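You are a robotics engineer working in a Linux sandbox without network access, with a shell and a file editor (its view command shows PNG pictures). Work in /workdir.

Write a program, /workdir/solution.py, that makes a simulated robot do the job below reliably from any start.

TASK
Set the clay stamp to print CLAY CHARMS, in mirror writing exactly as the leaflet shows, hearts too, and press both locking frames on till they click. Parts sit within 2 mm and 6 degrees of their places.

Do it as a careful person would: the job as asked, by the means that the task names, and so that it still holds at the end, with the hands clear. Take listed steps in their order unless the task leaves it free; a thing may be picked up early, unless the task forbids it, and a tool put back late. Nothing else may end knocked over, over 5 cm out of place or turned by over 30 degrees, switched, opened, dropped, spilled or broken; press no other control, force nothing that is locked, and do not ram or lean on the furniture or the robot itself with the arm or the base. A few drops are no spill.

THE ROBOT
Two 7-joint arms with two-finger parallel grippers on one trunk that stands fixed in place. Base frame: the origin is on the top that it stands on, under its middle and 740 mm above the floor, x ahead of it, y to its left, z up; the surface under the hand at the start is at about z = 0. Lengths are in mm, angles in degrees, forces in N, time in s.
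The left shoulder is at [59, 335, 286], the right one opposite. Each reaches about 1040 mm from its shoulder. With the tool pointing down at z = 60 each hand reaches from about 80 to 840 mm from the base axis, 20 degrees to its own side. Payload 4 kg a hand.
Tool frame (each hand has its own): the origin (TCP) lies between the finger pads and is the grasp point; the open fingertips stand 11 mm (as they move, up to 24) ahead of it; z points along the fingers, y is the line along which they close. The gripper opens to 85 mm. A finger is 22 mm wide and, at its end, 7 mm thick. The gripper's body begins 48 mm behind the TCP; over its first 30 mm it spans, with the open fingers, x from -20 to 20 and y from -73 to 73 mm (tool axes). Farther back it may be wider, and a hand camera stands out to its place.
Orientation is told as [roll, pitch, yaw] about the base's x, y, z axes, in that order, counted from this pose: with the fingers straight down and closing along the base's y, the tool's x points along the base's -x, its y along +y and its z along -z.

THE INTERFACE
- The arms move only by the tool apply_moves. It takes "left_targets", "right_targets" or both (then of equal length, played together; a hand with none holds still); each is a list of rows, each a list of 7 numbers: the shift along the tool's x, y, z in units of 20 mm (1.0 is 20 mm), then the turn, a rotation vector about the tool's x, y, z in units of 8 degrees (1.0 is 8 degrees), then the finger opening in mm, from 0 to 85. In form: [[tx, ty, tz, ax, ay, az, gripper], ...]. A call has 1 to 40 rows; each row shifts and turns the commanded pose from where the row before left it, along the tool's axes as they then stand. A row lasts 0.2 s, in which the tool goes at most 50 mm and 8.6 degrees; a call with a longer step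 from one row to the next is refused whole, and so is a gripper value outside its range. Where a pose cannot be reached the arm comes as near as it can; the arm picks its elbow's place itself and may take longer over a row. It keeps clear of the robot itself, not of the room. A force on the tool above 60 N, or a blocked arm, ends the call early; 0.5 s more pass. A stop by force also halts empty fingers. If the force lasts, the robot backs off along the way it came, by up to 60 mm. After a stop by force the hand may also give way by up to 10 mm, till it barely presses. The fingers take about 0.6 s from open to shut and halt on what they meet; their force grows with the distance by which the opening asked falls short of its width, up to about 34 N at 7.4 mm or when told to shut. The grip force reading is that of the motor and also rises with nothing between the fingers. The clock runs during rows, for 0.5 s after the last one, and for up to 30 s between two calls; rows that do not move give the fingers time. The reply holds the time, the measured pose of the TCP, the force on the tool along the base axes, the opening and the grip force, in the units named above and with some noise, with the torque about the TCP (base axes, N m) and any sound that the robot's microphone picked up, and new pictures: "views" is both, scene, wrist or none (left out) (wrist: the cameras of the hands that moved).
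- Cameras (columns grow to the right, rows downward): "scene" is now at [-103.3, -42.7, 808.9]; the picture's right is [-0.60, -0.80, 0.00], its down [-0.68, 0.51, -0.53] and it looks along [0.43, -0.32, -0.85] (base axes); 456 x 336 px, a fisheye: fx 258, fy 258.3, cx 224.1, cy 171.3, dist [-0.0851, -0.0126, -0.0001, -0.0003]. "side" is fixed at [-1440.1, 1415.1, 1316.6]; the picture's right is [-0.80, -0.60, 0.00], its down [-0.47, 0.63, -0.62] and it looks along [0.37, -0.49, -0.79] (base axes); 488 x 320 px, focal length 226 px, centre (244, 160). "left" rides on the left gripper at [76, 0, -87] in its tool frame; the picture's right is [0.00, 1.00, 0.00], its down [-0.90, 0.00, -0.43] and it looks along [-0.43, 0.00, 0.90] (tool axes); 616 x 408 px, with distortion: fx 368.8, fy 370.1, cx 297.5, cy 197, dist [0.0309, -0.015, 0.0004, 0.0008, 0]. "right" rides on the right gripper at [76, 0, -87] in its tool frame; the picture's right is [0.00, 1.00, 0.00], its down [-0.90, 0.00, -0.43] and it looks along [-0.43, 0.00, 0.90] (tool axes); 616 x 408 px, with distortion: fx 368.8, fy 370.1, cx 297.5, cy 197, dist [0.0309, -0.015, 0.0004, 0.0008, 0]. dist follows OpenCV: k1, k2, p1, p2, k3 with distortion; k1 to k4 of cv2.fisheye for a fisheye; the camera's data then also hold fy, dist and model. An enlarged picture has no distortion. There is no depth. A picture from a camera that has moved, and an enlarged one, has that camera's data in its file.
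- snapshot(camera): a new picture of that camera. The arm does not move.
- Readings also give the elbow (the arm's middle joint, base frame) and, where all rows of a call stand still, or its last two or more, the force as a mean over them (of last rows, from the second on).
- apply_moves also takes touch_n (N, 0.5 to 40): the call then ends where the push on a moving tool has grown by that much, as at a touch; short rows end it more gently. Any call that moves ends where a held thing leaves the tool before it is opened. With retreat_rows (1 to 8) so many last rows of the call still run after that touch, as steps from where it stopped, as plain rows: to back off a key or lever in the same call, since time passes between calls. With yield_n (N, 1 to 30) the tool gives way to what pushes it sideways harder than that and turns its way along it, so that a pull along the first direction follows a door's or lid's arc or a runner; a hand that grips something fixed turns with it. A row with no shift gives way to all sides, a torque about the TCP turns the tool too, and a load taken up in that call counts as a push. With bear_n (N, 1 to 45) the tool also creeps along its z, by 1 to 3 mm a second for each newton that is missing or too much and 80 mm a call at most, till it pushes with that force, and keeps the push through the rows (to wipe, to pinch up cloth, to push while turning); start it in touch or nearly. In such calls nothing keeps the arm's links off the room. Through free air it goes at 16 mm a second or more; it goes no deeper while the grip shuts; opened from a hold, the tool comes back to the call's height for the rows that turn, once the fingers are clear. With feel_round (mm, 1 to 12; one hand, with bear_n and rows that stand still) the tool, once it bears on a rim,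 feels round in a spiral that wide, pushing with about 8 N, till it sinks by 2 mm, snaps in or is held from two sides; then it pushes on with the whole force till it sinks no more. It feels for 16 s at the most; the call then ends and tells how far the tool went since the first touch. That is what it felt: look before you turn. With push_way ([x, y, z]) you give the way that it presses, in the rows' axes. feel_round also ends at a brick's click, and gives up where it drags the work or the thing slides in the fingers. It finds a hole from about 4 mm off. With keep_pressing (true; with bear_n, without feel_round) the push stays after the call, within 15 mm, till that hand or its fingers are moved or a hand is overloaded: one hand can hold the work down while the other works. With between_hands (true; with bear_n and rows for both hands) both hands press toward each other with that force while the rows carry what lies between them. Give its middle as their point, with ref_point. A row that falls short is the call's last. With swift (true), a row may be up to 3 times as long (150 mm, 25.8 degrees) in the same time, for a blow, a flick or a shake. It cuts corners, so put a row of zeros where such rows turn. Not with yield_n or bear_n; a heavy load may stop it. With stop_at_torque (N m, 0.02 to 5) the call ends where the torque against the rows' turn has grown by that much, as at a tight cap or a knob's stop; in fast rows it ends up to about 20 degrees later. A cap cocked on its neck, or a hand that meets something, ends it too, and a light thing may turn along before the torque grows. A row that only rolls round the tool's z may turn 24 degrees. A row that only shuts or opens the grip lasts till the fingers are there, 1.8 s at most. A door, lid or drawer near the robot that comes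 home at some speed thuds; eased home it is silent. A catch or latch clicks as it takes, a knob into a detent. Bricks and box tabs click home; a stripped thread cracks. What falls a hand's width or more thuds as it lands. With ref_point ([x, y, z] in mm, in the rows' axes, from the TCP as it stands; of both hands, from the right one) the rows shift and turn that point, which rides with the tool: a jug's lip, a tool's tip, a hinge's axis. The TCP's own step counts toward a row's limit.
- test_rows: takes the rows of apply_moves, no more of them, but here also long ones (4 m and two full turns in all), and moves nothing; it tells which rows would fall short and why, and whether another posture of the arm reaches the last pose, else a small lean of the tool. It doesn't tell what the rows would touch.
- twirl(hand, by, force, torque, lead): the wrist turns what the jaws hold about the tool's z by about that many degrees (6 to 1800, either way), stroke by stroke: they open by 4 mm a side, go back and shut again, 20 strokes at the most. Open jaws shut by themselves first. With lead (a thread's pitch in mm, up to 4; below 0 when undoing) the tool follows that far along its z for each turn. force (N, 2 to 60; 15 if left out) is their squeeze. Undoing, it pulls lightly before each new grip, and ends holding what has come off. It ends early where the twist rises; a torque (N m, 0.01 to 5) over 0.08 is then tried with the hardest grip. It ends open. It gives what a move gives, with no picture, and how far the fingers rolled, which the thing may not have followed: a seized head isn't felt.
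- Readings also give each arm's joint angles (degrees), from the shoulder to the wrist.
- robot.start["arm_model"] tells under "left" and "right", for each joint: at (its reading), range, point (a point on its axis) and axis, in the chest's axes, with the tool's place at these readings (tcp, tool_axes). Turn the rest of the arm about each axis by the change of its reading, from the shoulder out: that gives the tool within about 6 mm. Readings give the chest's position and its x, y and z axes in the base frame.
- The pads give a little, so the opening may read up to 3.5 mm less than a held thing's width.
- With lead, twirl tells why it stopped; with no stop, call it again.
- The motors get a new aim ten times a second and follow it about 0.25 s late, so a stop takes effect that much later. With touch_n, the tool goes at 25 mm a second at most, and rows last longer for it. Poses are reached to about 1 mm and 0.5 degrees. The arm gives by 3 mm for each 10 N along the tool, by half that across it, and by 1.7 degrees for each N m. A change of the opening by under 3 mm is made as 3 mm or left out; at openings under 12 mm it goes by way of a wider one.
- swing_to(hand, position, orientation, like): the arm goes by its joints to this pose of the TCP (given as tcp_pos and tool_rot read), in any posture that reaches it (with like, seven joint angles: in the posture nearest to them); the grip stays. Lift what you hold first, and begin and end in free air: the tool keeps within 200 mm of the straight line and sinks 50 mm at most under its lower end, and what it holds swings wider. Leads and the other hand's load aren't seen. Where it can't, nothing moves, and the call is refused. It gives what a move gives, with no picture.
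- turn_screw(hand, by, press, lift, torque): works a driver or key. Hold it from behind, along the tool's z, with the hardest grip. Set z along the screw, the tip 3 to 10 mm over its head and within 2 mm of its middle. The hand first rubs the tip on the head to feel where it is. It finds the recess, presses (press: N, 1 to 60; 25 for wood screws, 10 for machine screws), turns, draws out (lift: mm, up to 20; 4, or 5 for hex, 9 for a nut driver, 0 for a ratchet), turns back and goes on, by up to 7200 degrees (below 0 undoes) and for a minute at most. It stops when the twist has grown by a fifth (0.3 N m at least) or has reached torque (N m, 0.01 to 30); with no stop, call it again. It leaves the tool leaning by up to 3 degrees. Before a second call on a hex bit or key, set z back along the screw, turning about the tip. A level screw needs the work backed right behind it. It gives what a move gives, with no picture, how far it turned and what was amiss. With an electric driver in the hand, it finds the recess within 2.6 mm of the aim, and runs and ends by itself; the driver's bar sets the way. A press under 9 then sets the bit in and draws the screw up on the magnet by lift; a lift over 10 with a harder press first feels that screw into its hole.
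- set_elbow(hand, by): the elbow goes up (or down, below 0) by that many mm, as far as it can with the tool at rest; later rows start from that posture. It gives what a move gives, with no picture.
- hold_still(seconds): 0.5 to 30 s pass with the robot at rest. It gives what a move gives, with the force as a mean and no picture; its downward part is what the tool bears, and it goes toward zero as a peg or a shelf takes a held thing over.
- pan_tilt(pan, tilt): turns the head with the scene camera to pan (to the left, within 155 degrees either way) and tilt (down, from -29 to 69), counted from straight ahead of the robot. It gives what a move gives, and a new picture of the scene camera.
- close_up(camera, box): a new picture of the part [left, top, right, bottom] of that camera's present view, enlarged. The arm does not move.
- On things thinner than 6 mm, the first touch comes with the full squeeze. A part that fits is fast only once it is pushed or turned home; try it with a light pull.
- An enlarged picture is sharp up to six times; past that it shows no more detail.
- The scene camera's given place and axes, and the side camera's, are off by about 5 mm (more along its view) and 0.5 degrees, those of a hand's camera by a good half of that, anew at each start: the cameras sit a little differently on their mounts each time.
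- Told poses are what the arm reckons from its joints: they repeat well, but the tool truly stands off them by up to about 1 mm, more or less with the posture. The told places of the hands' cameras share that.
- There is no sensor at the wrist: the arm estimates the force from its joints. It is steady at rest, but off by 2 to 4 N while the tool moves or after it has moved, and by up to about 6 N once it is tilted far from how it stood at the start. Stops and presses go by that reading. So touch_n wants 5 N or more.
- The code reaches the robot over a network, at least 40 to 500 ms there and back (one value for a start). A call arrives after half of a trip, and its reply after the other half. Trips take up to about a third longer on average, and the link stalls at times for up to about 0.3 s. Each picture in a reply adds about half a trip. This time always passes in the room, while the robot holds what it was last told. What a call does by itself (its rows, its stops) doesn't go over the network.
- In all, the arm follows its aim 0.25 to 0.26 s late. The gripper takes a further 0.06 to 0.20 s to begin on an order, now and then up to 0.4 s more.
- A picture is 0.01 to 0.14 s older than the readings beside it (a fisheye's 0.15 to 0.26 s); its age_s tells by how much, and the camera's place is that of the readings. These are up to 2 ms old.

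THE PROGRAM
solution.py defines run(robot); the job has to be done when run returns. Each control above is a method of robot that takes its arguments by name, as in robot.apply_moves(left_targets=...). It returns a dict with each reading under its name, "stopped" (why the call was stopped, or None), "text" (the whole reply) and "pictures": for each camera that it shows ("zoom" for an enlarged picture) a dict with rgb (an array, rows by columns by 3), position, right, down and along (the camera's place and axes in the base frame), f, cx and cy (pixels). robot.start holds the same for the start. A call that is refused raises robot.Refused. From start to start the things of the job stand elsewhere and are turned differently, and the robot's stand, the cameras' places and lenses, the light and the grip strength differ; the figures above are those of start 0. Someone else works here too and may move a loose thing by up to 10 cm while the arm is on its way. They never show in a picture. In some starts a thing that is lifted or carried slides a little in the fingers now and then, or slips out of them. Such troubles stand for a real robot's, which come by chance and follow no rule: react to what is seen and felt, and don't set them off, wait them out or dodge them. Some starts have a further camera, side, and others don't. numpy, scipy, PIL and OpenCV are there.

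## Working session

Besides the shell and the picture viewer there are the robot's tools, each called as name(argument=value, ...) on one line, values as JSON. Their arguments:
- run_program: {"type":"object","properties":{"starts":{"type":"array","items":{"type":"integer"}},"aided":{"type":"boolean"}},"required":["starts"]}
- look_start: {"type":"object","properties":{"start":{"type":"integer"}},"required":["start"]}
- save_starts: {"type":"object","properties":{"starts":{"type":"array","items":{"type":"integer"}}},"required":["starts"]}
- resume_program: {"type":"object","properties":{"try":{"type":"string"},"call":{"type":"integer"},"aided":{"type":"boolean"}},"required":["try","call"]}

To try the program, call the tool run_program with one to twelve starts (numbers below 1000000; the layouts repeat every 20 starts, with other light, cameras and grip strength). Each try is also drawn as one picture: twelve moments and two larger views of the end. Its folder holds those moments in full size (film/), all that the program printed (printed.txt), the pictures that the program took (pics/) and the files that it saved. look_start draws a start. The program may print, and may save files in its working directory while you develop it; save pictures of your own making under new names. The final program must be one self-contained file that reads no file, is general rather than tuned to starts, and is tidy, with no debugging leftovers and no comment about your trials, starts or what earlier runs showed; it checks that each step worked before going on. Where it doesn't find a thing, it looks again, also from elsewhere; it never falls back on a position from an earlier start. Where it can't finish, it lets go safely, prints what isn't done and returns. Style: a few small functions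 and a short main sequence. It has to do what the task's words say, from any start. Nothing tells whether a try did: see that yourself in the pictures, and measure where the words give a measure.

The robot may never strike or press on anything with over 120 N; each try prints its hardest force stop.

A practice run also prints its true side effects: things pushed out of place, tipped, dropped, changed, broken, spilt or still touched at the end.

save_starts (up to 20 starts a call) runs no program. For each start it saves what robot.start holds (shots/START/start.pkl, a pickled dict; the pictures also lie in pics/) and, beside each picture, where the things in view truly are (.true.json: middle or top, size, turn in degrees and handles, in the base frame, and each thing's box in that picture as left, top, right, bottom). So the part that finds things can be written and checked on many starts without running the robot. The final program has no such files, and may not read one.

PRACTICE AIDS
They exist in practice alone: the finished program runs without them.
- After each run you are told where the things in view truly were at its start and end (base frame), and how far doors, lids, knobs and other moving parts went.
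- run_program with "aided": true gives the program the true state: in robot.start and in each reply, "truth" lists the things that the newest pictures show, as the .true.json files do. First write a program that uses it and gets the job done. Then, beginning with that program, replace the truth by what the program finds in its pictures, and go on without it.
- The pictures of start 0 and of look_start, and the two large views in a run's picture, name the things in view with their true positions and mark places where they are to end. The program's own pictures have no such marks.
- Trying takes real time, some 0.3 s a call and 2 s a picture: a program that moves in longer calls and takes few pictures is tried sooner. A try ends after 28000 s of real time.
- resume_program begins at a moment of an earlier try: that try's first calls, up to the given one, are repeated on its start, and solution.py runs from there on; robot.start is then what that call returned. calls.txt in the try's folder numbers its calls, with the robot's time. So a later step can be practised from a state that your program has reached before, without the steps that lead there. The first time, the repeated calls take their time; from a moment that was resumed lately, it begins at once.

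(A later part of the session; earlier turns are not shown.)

View /workdir/m1.png

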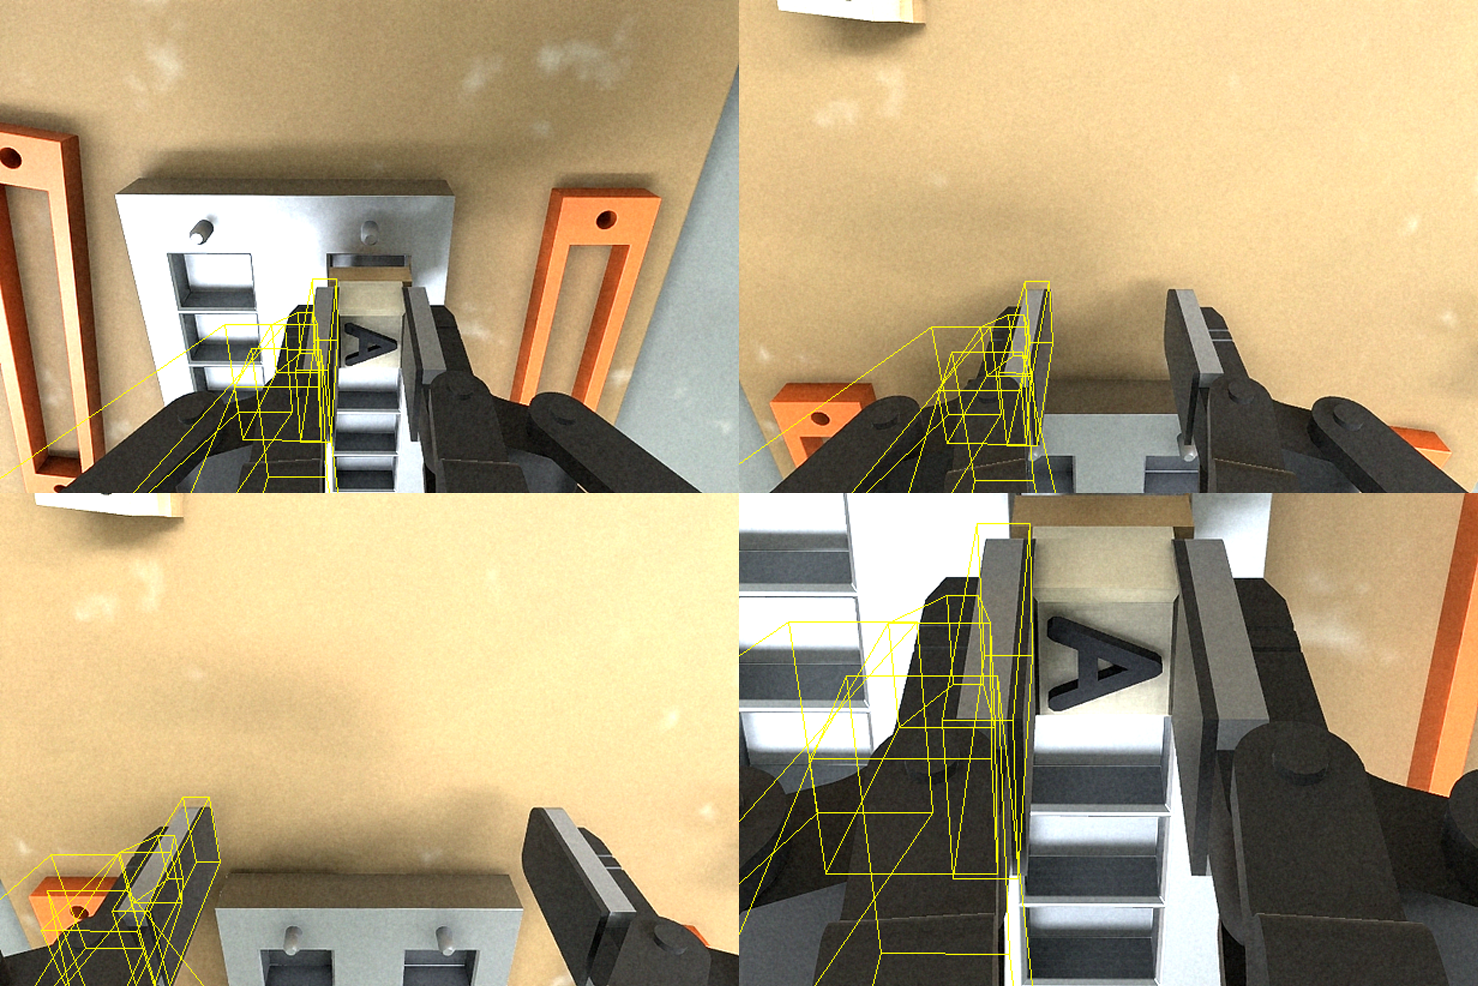

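```bash
cd /workdir && ls -la . src runs && cat src/a_geom.py src/b_parts.py
```

```text
.:
total 75984
drwxr-xr-x  7 agent agent     4096 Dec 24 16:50 .
drwxr-xr-x 22 root  root      4096 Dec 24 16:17 ..
-rw-r--r--  1 agent agent      256 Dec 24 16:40 M0.npy
-rw-r--r--  1 agent agent     1474 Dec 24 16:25 base.py
-rw-r--r--  1 agent agent     1035 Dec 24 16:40 dev.py
-rw-r--r--  1 agent agent     2676 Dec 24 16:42 exp1.py
-rw-r--r--  1 agent agent     2664 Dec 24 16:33 kin.py
-rw-r--r--  1 agent agent  2374018 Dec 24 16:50 m1.png
-rw-r--r--  1 agent agent  2543046 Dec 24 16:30 m2.png
-rw-r--r--  1 agent agent      600 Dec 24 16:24 mont.py
drwxr-xr-x  2 agent agent     4096 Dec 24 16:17 pics
drwxr-xr-x  7 agent agent     4096 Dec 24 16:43 runs
drwxr-xr-x 22 agent agent     4096 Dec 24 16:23 shots
-rw-r--r--  1 agent agent     6027 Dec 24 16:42 solution.py
drwxr-xr-x  2 agent agent     4096 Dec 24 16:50 src
drwxr-xr-x  3 agent agent     4096 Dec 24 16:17 start0
-rw-r--r--  1 agent agent     4412 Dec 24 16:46 t1.py
-rw-r--r--  1 agent agent     1562 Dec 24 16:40 t2.py
-rw-r--r--  1 agent agent     3864 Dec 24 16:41 t3.pkl
-rw-r--r--  1 agent agent     2322 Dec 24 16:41 t3.py
-rw-r--r--  1 agent agent 72791073 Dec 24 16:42 t4.pkl
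-rw-r--r--  1 agent agent     1101 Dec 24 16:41 t4.py
-rw-r--r--  1 agent agent     1882 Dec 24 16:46 t5.py
-rw-r--r--  1 agent agent     1013 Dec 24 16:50 t6.py

runs:
total 28
drwxr-xr-x 7 agent agent 4096 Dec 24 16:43 .
drwxr-xr-x 7 agent agent 4096 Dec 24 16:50 ..
drwxr-xr-x 3 agent agent 4096 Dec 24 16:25 002_start1
drwxr-xr-x 4 agent agent 4096 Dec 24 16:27 003_start0
drwxr-xr-x 4 agent agent 4096 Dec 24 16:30 004_start0
drwxr-xr-x 4 agent agent 4096 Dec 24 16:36 005_start0
drwxr-xr-x 4 agent agent 4096 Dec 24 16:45 006_start0

src:
total 36
drwxr-xr-x 2 agent agent 4096 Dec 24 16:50 .
drwxr-xr-x 7 agent agent 4096 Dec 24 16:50 ..
-rw-r--r-- 1 agent agent 3304 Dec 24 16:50 a_geom.py
-rw-r--r-- 1 agent agent 2370 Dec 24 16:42 b_parts.py
-rw-r--r-- 1 agent agent 5412 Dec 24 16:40 c_view.py
-rw-r--r-- 1 agent agent 8850 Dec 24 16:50 d_hand.py
import functools
import itertools

import cv2
import numpy as np
from scipy.optimize import least_squares
from scipy.spatial import ConvexHull
from scipy.spatial.transform import Rotation


# ---------------------------------------------------------------- poses (4 x 4, mm and degrees)

def pose(at=(0, 0, 0), turn=(0, 0, 0)):
    """A pose from a place and a rotation vector in degrees or a rotation matrix."""
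    T = np.eye(4)
    T[:3, 3] = at
    T[:3, :3] = turn if np.ndim(turn) == 2 else cv2.Rodrigues(np.radians(np.array(turn, float)))[0]
    return T


def apply(T, points):
    return np.asarray(points, float) @ T[:3, :3].T + T[:3, 3]


def twist(A, B):
    """The shift and the turn that lead from A to B, in A's axes."""
    D = np.linalg.inv(A) @ B
    return np.r_[D[:3, 3], Rotation.from_matrix(D[:3, :3]).as_rotvec(degrees=True)]


def gap(A, B):
    d = twist(A, B)
    return np.linalg.norm(d[:3]), np.linalg.norm(d[3:])


def raised(T, dz):
    return pose((0, 0, dz)) @ T


def heading(T):
    return np.degrees(np.arctan2(T[1, 0] - T[0, 1], T[0, 0] + T[1, 1]))


def tilt(T):
    return np.degrees(np.arccos(np.clip(T[2, 2], -1, 1)))


def level(T, z):
    return pose((T[0, 3], T[1, 3], z), (0, 0, heading(T)))


def rectangle(hx, hy, z, x=0, y=0):
    return [(x + a * hx, y + b * hy, z) for a, b in ((-1, -1), (1, -1), (1, 1), (-1, 1))]


class Solid:
    """A convex body: its corners, its face planes and its edges with the faces beside them."""

    def __init__(self, *rings):
        self.corners = np.array(list(itertools.chain(*rings)), float)
        self.planes = np.unique(ConvexHull(self.corners).equations.round(6), axis=0)
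        on = np.abs(self.corners @ self.planes[:, :3].T + self.planes[:, 3]) < 1e-3
        self.edges = [(self.corners[i], self.corners[j])
                      for i, j in itertools.combinations(range(len(on)), 2) if (on[i] & on[j]).sum() == 2]

    def distance(self, points):
        """How far the points lie outside (a lower bound), negative inside."""
        return (points @ self.planes[:, :3].T + self.planes[:, 3]).max(-1)

    def hides(self, points, eye, margin=-0.03):
        """Which of the points the body, grown by the margin, hides from the eye."""
        start = points @ self.planes[:, :3].T + self.planes[:, 3] - margin
        slope = (eye - points) @ self.planes[:, :3].T
        cross = -start / np.where(np.abs(slope) < 1e-9, 1e-9, slope)
        enter = np.where(slope < 0, cross, 0).max(1)
        leave = np.where(slope >= 0, cross, 1).min(1)
        return np.maximum(enter, 0) < np.minimum(leave, 1)


def box(hx, hy, z0, z1, x=0, y=0):
    return Solid(rectangle(hx, hy, z0, x, y), rectangle(hx, hy, z1, x, y))


def loop(points):
    return list(zip(points, points[1:] + points[:1]))


class Shape:
    """What a part looks like: sample points on its edges, and the solids that hide them."""

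    def __init__(self, edges, solids, spacing):
        self.solids, points, ways = solids, [], []
        for a, b in np.array(edges, float):
            length = np.linalg.norm(b - a)
            n = int(length / spacing + 0.3)
            points += [a + (b - a) * (i + 1) / (n + 1) for i in range(n)]
            ways += [(b - a) / length] * n
        self.points, self.ways = np.array(points), np.array(ways)


# ---------------------------------------------------------------- the parts, each with its origin under its middle

TABLE_Z, BOARD_Z, PLATE_THICK, POCKET_DEPTH = 0.0, 9.0, 18.0, 10.0
PITCH, ROW_Y, PIN_X = 23.5, 26.0, 79.25

# The leaflet's view from above, upper row first, from left to right; "*" is a heart.
LAYOUT = ("*YALC*", "SMRAHC")

FOOT = Solid(rectangle(8.8, 11.3, 0), rectangle(10, 12.5, 1.2), rectangle(10, 12.5, 10))
BODY = Solid(rectangle(10, 9.5, 10), rectangle(10, 9.5, 24.8), rectangle(8.8, 8.3, 26))
STAMP = Shape(FOOT.edges + BODY.edges, [FOOT, BODY], 2.0)
STAMP_BULK = box(10, 12.5, 0, 28)
STAMP_MIDDLE = np.array([0, 0, 14.0])

PLATE_BULK = box(90, 52, 0, PLATE_THICK)
PLATE = Shape(loop(rectangle(90, 52, PLATE_THICK))
              + [e for y in (-ROW_Y, ROW_Y) for e in loop(rectangle(70.25, 14, PLATE_THICK, 0, y))], [], 2.5)
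PINS = [box(3, 3, PLATE_THICK, PLATE_THICK + 8, x, y) for x in (-PIN_X, PIN_X) for y in (-ROW_Y, ROW_Y)]

FRAME_BULK = box(87.25, 16, 0, 10)
FRAME = Shape(loop(rectangle(87.25, 16, 10)) + loop(rectangle(70.25, 10.4, 10)), [], 2.5)

# The mirrored letters as strokes of 2.5 mm, and the heart's outline.
STROKES = {
    "A": [[(-5.4, -5.9), (0, 5.9), (5.4, -5.9)], [(-3.5, -1.8), (3.5, -1.8)]],
    "C": [[(-4.6, 4.3), (-1.5, 5.8), (1.6, 5.6), (4.2, 3.4), (5.1, 0), (4.2, -3.4), (1.6, -5.6), (-1.5, -5.8),
           (-4.6, -4.3)]],
    "E": [[(-4.3, 5.9), (4.3, 5.9), (4.3, -5.9), (-4.3, -5.9)], [(4.3, 0), (-2.5, 0)]],
    "H": [[(-4.6, -5.9), (-4.6, 5.9)], [(4.6, -5.9), (4.6, 5.9)], [(-4.6, 0), (4.6, 0)]],
    "L": [[(3.9, 5.9), (3.9, -5.9), (-4.6, -5.9)]],
    "M": [[(-5.4, -5.9), (-5.4, 5.9), (0, -1.7), (5.4, 5.9), (5.4, -5.9)]],
    "R": [[(4.3, -5.9), (4.3, 5.9), (-1.3, 5.9), (-3.7, 4.8), (-4.5, 2.7), (-3.6, 0.8), (-1.2, -0.3), (4.3, -0.3)],
          [(-0.3, -0.3), (-4.9, -5.9)]],
    "S": [[(-4.2, 4.3), (-1.6, 5.7), (1.3, 5.8), (3.8, 4.4), (4.5, 2.6), (2.8, 0.6), (-2.8, -0.6), (-4.5, -2.6),
           (-3.8, -4.4), (-1.3, -5.8), (1.6, -5.7), (4.2, -4.3)]],
    "T": [[(-5.4, 5.9), (5.4, 5.9)], [(0, 5.9), (0, -5.9)]],
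    "Y": [[(-5.4, 5.9), (0, 0), (5.4, 5.9)], [(0, 0), (0, -5.9)]],
    "*": [[(0, 3.4), (1.5, 5.5), (3.3, 6), (5.3, 5.3), (6.6, 3), (6.3, 1), (4.8, -1.2), (1.2, -4.5), (0, -6.4),
           (-1.2, -4.5), (-4.8, -1.2), (-6.3, 1), (-6.6, 3), (-5.3, 5.3), (-3.3, 6), (-1.5, 5.5)]],
}
```

```bash
cd /workdir && cat src/c_view.py src/d_hand.py dev.py mont.py
```

```text
# ---------------------------------------------------------------- pictures and edge fitting

class View:
    """An undistorted picture with its camera; `blinds` are (pose, solid) pairs that stand in the way."""

    def __init__(self, picture, mount, blinds=()):
        self.rgb = np.asarray(picture["rgb"], np.float32)
        self.log = np.log(cv2.GaussianBlur(self.rgb, (0, 0), 0.7) + 12)
        axes = np.column_stack([picture[k] for k in ("right", "down", "along")])
        self.told = pose(picture["position"], Rotation.from_matrix(axes).as_matrix())
        self.f, self.centre = picture["f"], np.array([picture["cx"], picture["cy"]]) - 0.5
        self.size = np.array(self.rgb.shape[1::-1])
        self.blinds = list(blinds)
        self.mount(mount)

    def mount(self, mount):
        self.pose = self.told @ mount
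        self.eye = self.pose[:3, 3]

    def project(self, points):
        c = (points - self.eye) @ self.pose[:3, :3]
        return c[..., :2] / np.maximum(c[..., 2:], 1) * self.f + self.centre

    def locate(self, pixels, z):
        """Where the pixels' rays meet the height z."""
        xy = (np.asarray(pixels, float) - self.centre) / self.f
        rays = np.concatenate([xy, np.ones_like(xy[..., :1])], -1) @ self.pose[:3, :3].T
        return self.eye + rays * (z - self.eye[2]) / np.minimum(rays[..., 2:], -1e-3)

    def scale(self, point):
        """Pixels to the millimetre at a point."""
        return self.f / max((point - self.eye) @ self.pose[:3, 2], 20)

    def shows(self, points, blinds=(), border=4):
        uv = self.project(points)
        seen = ((uv > border) & (uv < self.size - border)).all(1)
        for T, solid in [*self.blinds, *blinds]:
            back = np.linalg.inv(T)
            seen &= ~solid.hides(apply(back, points), apply(back, self.eye), 0.7)
        return seen


def sample(image, uv):
    """The image at pixel positions of any array shape."""
    flat = np.asarray(uv, np.float32).reshape(-1, 2)
    flat = np.pad(flat, ((0, -len(flat) % 1024), (0, 0))).reshape(-1, 1024, 2)
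    out = cv2.remap(image, flat, None, cv2.INTER_LINEAR, borderMode=cv2.BORDER_REPLICATE)
    return out.reshape(-1, *image.shape[2:])[:uv[..., 0].size].reshape(*uv.shape[:-1], *image.shape[2:])


def visible_edges(view, shape, T, blinds=()):
    """The edge samples in sight, with their pixels and the normals of the edges there."""
    eye = apply(np.linalg.inv(T), view.eye)
    seen = view.shows(apply(T, shape.points), blinds)
    for solid in shape.solids:
        seen &= ~solid.hides(shape.points, eye)
    points = shape.points[seen]
    uv = view.project(apply(T, points))
    along = view.project(apply(T, points + shape.ways[seen] * 0.5)) - uv
    along /= np.maximum(np.linalg.norm(along, axis=1, keepdims=True), 1e-6)
    return points, uv, along[:, ::-1] * (1, -1)


def edge_offsets(view, uv, normal, reach, spread):
    """For each sample, how far along its normal the likeliest colour step lies, and how clear it is."""
    steps = np.arange(-int(reach) - 2, int(reach) + 3)
    across = uv[:, None] + normal[:, None] * steps[:, None]
    along = normal[:, ::-1] * (1, -1)
    profile = sum(sample(view.log, across + along[:, None] * s * spread) for s in (-1, -0.5, 0, 0.5, 1)) / 5
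    slope = np.linalg.norm(profile[:, 2:] - profile[:, :-2], axis=2) / 2
    before, here, after = slope[:, :-2], slope[:, 1:-1], slope[:, 2:]
    clear = np.where((here >= before) & (here > after), here ** 2 / (here ** 2 + 0.03 ** 2), 0)
    offset = steps[2:-2] + 0.5 * (after - before) / np.maximum(2 * here - before - after, 1e-6)
    best = (clear * here ** 0.25 * np.exp(-2 * (offset / reach) ** 2)).argmax(1)[:, None]
    return np.take_along_axis(offset, best, 1)[:, 0], np.take_along_axis(clear, best, 1)[:, 0]


def fit(views, shape, T, reaches, free=(50, 50, 50, 30, 30, 30), blinds=()):
    """Moves a shape till its edges lie on the pictures' edges, searching `reaches` mm in turn.

    `free` is how far each of its six freedoms is expected to go. Returns the pose and the
    share of the visible edge samples that found an edge.
    """
    prior, stiff = T, np.diag(1 / np.square(free))
    for reach in reaches:
        rows, misses, weights, widths = [], [], [], []
        for view in views:
            points, uv, normal = visible_edges(view, shape, T, blinds)
            if len(points) < 12:
                continue
            scale = view.scale(apply(T, points.mean(0)))
            width = max(reach * scale, 2.0)
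            offset, clear = edge_offsets(view, uv, normal, width, min(0.6 * scale, 4))
            moved = [view.project(apply(T @ pose(d[:3], d[3:]), points)) for d in np.eye(6) * 0.01]
            rows.append(np.stack([((m - uv) * normal).sum(1) * 100 for m in moved], 1))
            misses.append(offset), weights.append(clear), widths.append(np.full(len(uv), width))
        if not rows:
            return T, 0.0
        J, miss, clear, width = map(np.concatenate, (rows, misses, weights, widths))
        step, off = np.zeros(6), twist(prior, T)
        for soft in (0.7, 0.45, 0.3, 0.25):
            w = clear / (1 + ((miss - J @ step) / (soft * width)) ** 2) ** 2 / width ** 2
            step = np.linalg.solve(J.T @ (J * w[:, None]) + stiff, J.T @ (w * miss) - stiff @ off)
        T = T @ pose(step[:3], step[3:])
    return T, float(np.mean(clear * (np.abs(miss - J @ step) < 0.4 * width)))


# ---------------------------------------------------------------- the working (left) hand

DOWN = pose(turn=(0, 180, 0))
CAMERA = pose((76, 0, -87), (0, -25.5, 0)) @ pose(turn=(0, 0, 90))
SHOULDER, UPPER_ARM, FOREARM, WRIST = np.array([59.0, 335.0, 286.0]), 421.0, 314.5, 309.5
NEAREST, FARTHEST = 268.0, 724.0
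CLEAR_Z = 58.0


class Trouble(Exception):
    """A step did not go as planned."""


def tip(opening):
    """How far the fingertips stand ahead of the TCP."""
    return 11.4 + 54.3 * (np.sqrt(1 - ((opening / 2 - 5) / 57.15) ** 2) - 0.755)


@functools.lru_cache(None)
def finger_solids(opening):
    z, y, solids = tip(opening), opening / 2, []
    for s in (-1, 1):
        solids += [box(11, 3.5, z - 38, z, 0, s * (y + 3.5)),
                   Solid(rectangle(7, 2, z - 11, 0, s * (y + 8)), rectangle(8, 6, z - 18, 0, s * (y + 10)),
                         rectangle(8, 9, z - 40, 0, s * (y + 11))),
                   Solid(rectangle(19, 7, z - 41, 0, s * (y + 8)), rectangle(20, 12, -68, 0, s * 15)),
                   Solid(rectangle(14, 7, z - 26, 0, s * (y + 18)), rectangle(14, 12, z - 70, 0, s * (y * 0.4 + 46)))]
    return solids


HAND_BODY = [box(20, 73, -80, -48), box(40, 60, -150, -78), box(47, 47, -350, -150),
             Solid(rectangle(26, 26, -72, 76), rectangle(45, 26, -130, 60))]


def hand_solids(opening):
    return finger_solids(round(opening)) + HAND_BODY


def hand_corners(opening):
    return np.concatenate([solid.corners for solid in hand_solids(opening)])


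def posture(T):
    """The arm's joint angles for a tool pose, with the elbow up."""
    wrist = apply(T, (0, 0, -WRIST)) - SHOULDER
    d = np.clip(np.linalg.norm(wrist), 120, UPPER_ARM + FOREARM - 1)
    azimuth, rise = np.arctan2(wrist[1], wrist[0]), np.arctan2(wrist[2], np.hypot(*wrist[:2]))
    q2 = np.pi / 2 - rise - np.arccos((UPPER_ARM ** 2 + d ** 2 - FOREARM ** 2) / (2 * UPPER_ARM * d))
    q4 = np.arccos((d ** 2 - UPPER_ARM ** 2 - FOREARM ** 2) / (2 * UPPER_ARM * FOREARM))
    forearm = pose(turn=(0, 0, np.degrees(azimuth))) @ pose(turn=(0, np.degrees(q2 + q4), 0))
    R = forearm[:3, :3].T @ T[:3, :3]
    q5, q6, q7 = -np.arctan2(R[1, 2], R[0, 2]), np.arccos(np.clip(R[2, 2], -1, 1)), np.arctan2(-R[2, 1], R[2, 0])
    return np.degrees([-azimuth, q2, 0, q4, q5, q6, q7])


def reachable(T):
    """Whether the arm holds this pose with room in every joint."""
    if not NEAREST <= np.linalg.norm(apply(T, (0, 0, -WRIST)) - SHOULDER) <= FARTHEST:
        return False
    q = posture(T)
    return abs(q[4]) < 110 and 16 < q[5] < 108 and abs(q[6]) < 160


def pulled_in(T):
    """The pose, shifted level with the table till the wrist is within the arm's range."""
    wrist = apply(T, (0, 0, -WRIST)) - SHOULDER
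    radius = np.hypot(*wrist[:2])
    low, high = (np.sqrt(max(r ** 2 - wrist[2] ** 2, 1)) for r in (NEAREST, FARTHEST))
    return pose((*(wrist[:2] * (np.clip(radius, low, high) / radius - 1)), 0)) @ T


def lean_and_spin(T):
    """A tool's orientation as a spin about the vertical, followed by a lean."""
    R = T @ DOWN
    spin = heading(R)
    return twist(np.eye(4), R @ pose(turn=(0, 0, -spin)))[3:], spin


def tool_pose(at, spin, lean=(0, 0, 0)):
    return pose(at, lean) @ pose(turn=(0, 0, spin)) @ DOWN


def line(start, goal, step=40.0):
    """Poses along the straight way, each a row apart."""
    d = twist(start, goal)
    n = int(max(1, np.ceil(np.linalg.norm(d[:3]) / step), np.ceil(np.linalg.norm(d[3:]) / 8)))
    return [start @ pose(d[:3] * i / n, d[3:] * i / n) for i in range(1, n + 1)]


def told_pose(reply, side):
    turn = Rotation.from_euler("xyz", reply[side + "_tool_rot"], degrees=True).as_matrix()
    return pose(reply[side + "_tcp_pos"], turn) @ DOWN


def told_angles(T):
    return Rotation.from_matrix((T @ DOWN)[:3, :3]).as_euler("xyz", degrees=True).tolist()


class Hand:
    """Moves the left hand, keeps its readings and takes its pictures."""

    def __init__(self, robot):
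        self.robot, self.mount, self.opening = robot, np.eye(4), 85.0
        self.load = np.zeros((0, 3))
        self.read(robot.start)
        self.aim = self.tool

    def read(self, reply):
        self.reply, self.tool, self.stopped = reply, told_pose(reply, "left"), reply["stopped"]
        self.width, self.force = reply["left_grip_width"], np.array(reply["left_ft_force"])

    def follow(self, path, still=0, **options):
        """Plays the poses as rows. Returns whether the last one was reached."""
        path = list(path)
        path += [path[-1] if path else self.aim] * still
        for first in range(0, len(path), 40):
            rows = []
            for T in path[first:first + 40]:
                rows.append([*(twist(self.aim, T) / (20, 20, 20, 8, 8, 8)).tolist(), float(self.opening)])
                self.aim = T
            self.read(self.robot.apply_moves(left_targets=rows, views="none", **options))
            if self.stopped or "out of reach" in self.reply["text"]:
                self.aim = self.tool
                return False
        return True

    def must_follow(self, path, still=0):
        if not self.follow(path, still):
            raise Trouble(self.stopped or "a pose was out of reach")

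    def grip(self, opening):
        """Sets the fingers and waits till they are there."""
        self.opening = opening
        self.follow([], still=2)

    def lifted(self, T):
        """The pose, raised till the hand and its load pass over everything on the table."""
        lowest = apply(T, np.concatenate([hand_corners(max(self.opening, 19)), self.load]))[:, 2].min()
        return raised(T, max(0, CLEAR_Z - lowest))

    def route(self, goal):
        """Up, across and down to the goal, spinning the way that the last joint allows."""
        start, end = self.lifted(self.aim), self.lifted(goal)
        (lean0, spin0), (lean1, spin1) = lean_and_spin(start), lean_and_spin(end)
        q0, q1 = posture(start), posture(end)
        q0[6] += 360 * round((self.reply["left_joint angles"][6] - q0[6]) / 360)
        spin1 += 360 * round((spin0 + q0[6] - q1[6] + q0[0] - q1[0] - spin1) / 360)
        turn = np.hypot(spin1 - spin0, np.linalg.norm(lean1 - lean0))
        n = int(max(1, np.ceil(gap(start, end)[0] / 42), np.ceil(turn / 7.8)))
        path = line(self.aim, pulled_in(start), 25) if gap(self.aim, start)[0] > 1 else [self.aim]
        for t in [*(np.arange(1, n) / n), 1 - 0.3 / n, 1]:
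            at = start[:3, 3] * (1 - t) + end[:3, 3] * t
            T = tool_pose(at, spin0 * (1 - t) + spin1 * t, lean0 * (1 - t) + lean1 * t)
            path += line(path[-1], pulled_in(self.lifted(T)), 48)
        return path + line(path[-1], goal, 25)

    def travel(self, goal, opening=None):
        if opening is not None:
            self.opening = opening
        self.must_follow(self.route(goal))

    def look(self, at=None, half=None):
        """A picture from the hand: all of its view, or `half` mm around a point."""
        left, top, right, bottom = 0, 0, 616, 408
        if at is not None:
            own = self.robot.start["pictures"]["left"]
            c = apply(np.linalg.inv(self.tool @ CAMERA @ self.mount), at)
            depth = max(c[2], 50)
            h = np.clip(half * own["f"] / depth, 35, 204)
            u = np.clip(own["cx"] + own["f"] * c[0] / depth, 1.5 * h, right - 1.5 * h)
            v = np.clip(own["cy"] + own["f"] * c[1] / depth, h, bottom - h)
            left, top, right, bottom = (int(round(x)) for x in (u - 1.5 * h, v - h, u + 1.5 * h, v + h))
        picture = self.robot.close_up(camera="left", box=[left, top, right, bottom])["pictures"]["zoom"]
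        view = View(picture, self.mount)
        view.tool = view.told @ np.linalg.inv(CAMERA)
        view.blinds = [(view.tool, solid) for solid in finger_solids(round(self.width))]
        return view


def park_right_arm(robot):
    """Raises the right hand high above the work, turning the elbow no farther outward."""
    reply, here = robot.start, told_pose(robot.start, "right")
    if here[1, 3] < -240:
        path = [here] + line(here, pose((0, -220 - here[1, 3], 30)) @ here, 25)
        rows = [[*(twist(a, b) / (20, 20, 20, 8, 8, 8)).tolist(), 85.0] for a, b in zip(path, path[1:])]
        reply = robot.apply_moves(right_targets=rows, views="none")
    model = robot.start["arm_model"]["right"]
    joints = [0.0, 8.0, -12.0, 35.0, 0.0, 50.0, reply["right_joint angles"][6]]
    T = pose(robot.start["chest position"], np.array(robot.start["chest axes"]).T)
    for angle, at, point, axis in zip(joints, model["at"], model["point"], model["axis"]):
        T = T @ pose(point, np.multiply(axis, angle - at)) @ pose(np.negative(point))
    T = T @ pose(model["tcp"], np.array(model["tool_axes"]).T)
    robot.swing_to(hand="right", position=T[:3, 3].tolist(), orientation=told_angles(T), like=joints)
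import json,glob,pickle,os,sys,time
def load_src(g,names):
    for f in sorted(glob.glob('/workdir/src/*.py')):
        if os.path.basename(f)[0] in names: exec(compile(open(f).read(),f,'exec'),g)
import cv2,numpy as np
np.set_printoptions(suppress=True,linewidth=200,precision=2)
def pic(path):
    path=path.replace('.png','')
    p=json.load(open(path+'.json')); p['rgb']=cv2.imread(path+'.png')[...,::-1].copy(); return p
def tile(ims,cols,out,scale=1):
    ims=[cv2.resize(np.clip(i,0,255).astype(np.uint8),None,fx=scale,fy=scale,interpolation=cv2.INTER_AREA if scale<1 else cv2.INTER_CUBIC) for i in ims]
    h=max(i.shape[0] for i in ims); w=max(i.shape[1] for i in ims)
    M=np.zeros(((len(ims)+cols-1)//cols*h,cols*w,3),np.uint8)
    for k,i in enumerate(ims): M[k//cols*h:k//cols*h+i.shape[0],k%cols*w:k%cols*w+i.shape[1]]=i if i.ndim==3 else i[...,None]
    cv2.imwrite(out,M[...,::-1])
def dots(im,uv,col=(0,255,0),r=1):
    for u,v in uv: cv2.circle(im,(int(u*16),int(v*16)),int(r*16),col,-1,cv2.LINE_AA,4)
    return im
import sys, cv2, numpy as np
def mont(files, out, cols, scale=1):
    ims=[cv2.imread(f) for f in files]
    ims=[cv2.resize(i,None,fx=scale,fy=scale,interpolation=cv2.INTER_CUBIC if scale>1 else cv2.INTER_AREA) for i in ims]
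    h=max(i.shape[0] for i in ims); w=max(i.shape[1] for i in ims)
    rows=(len(ims)+cols-1)//cols
    M=np.zeros((rows*h,cols*w,3),np.uint8)
    for k,i in enumerate(ims):
        M[(k//cols)*h:(k//cols)*h+i.shape[0],(k%cols)*w:(k%cols)*w+i.shape[1]]=i
    cv2.imwrite(out,M)
if __name__=='__main__':
    mont(sys.argv[4:],sys.argv[1],int(sys.argv[2]),float(sys.argv[3]))
```

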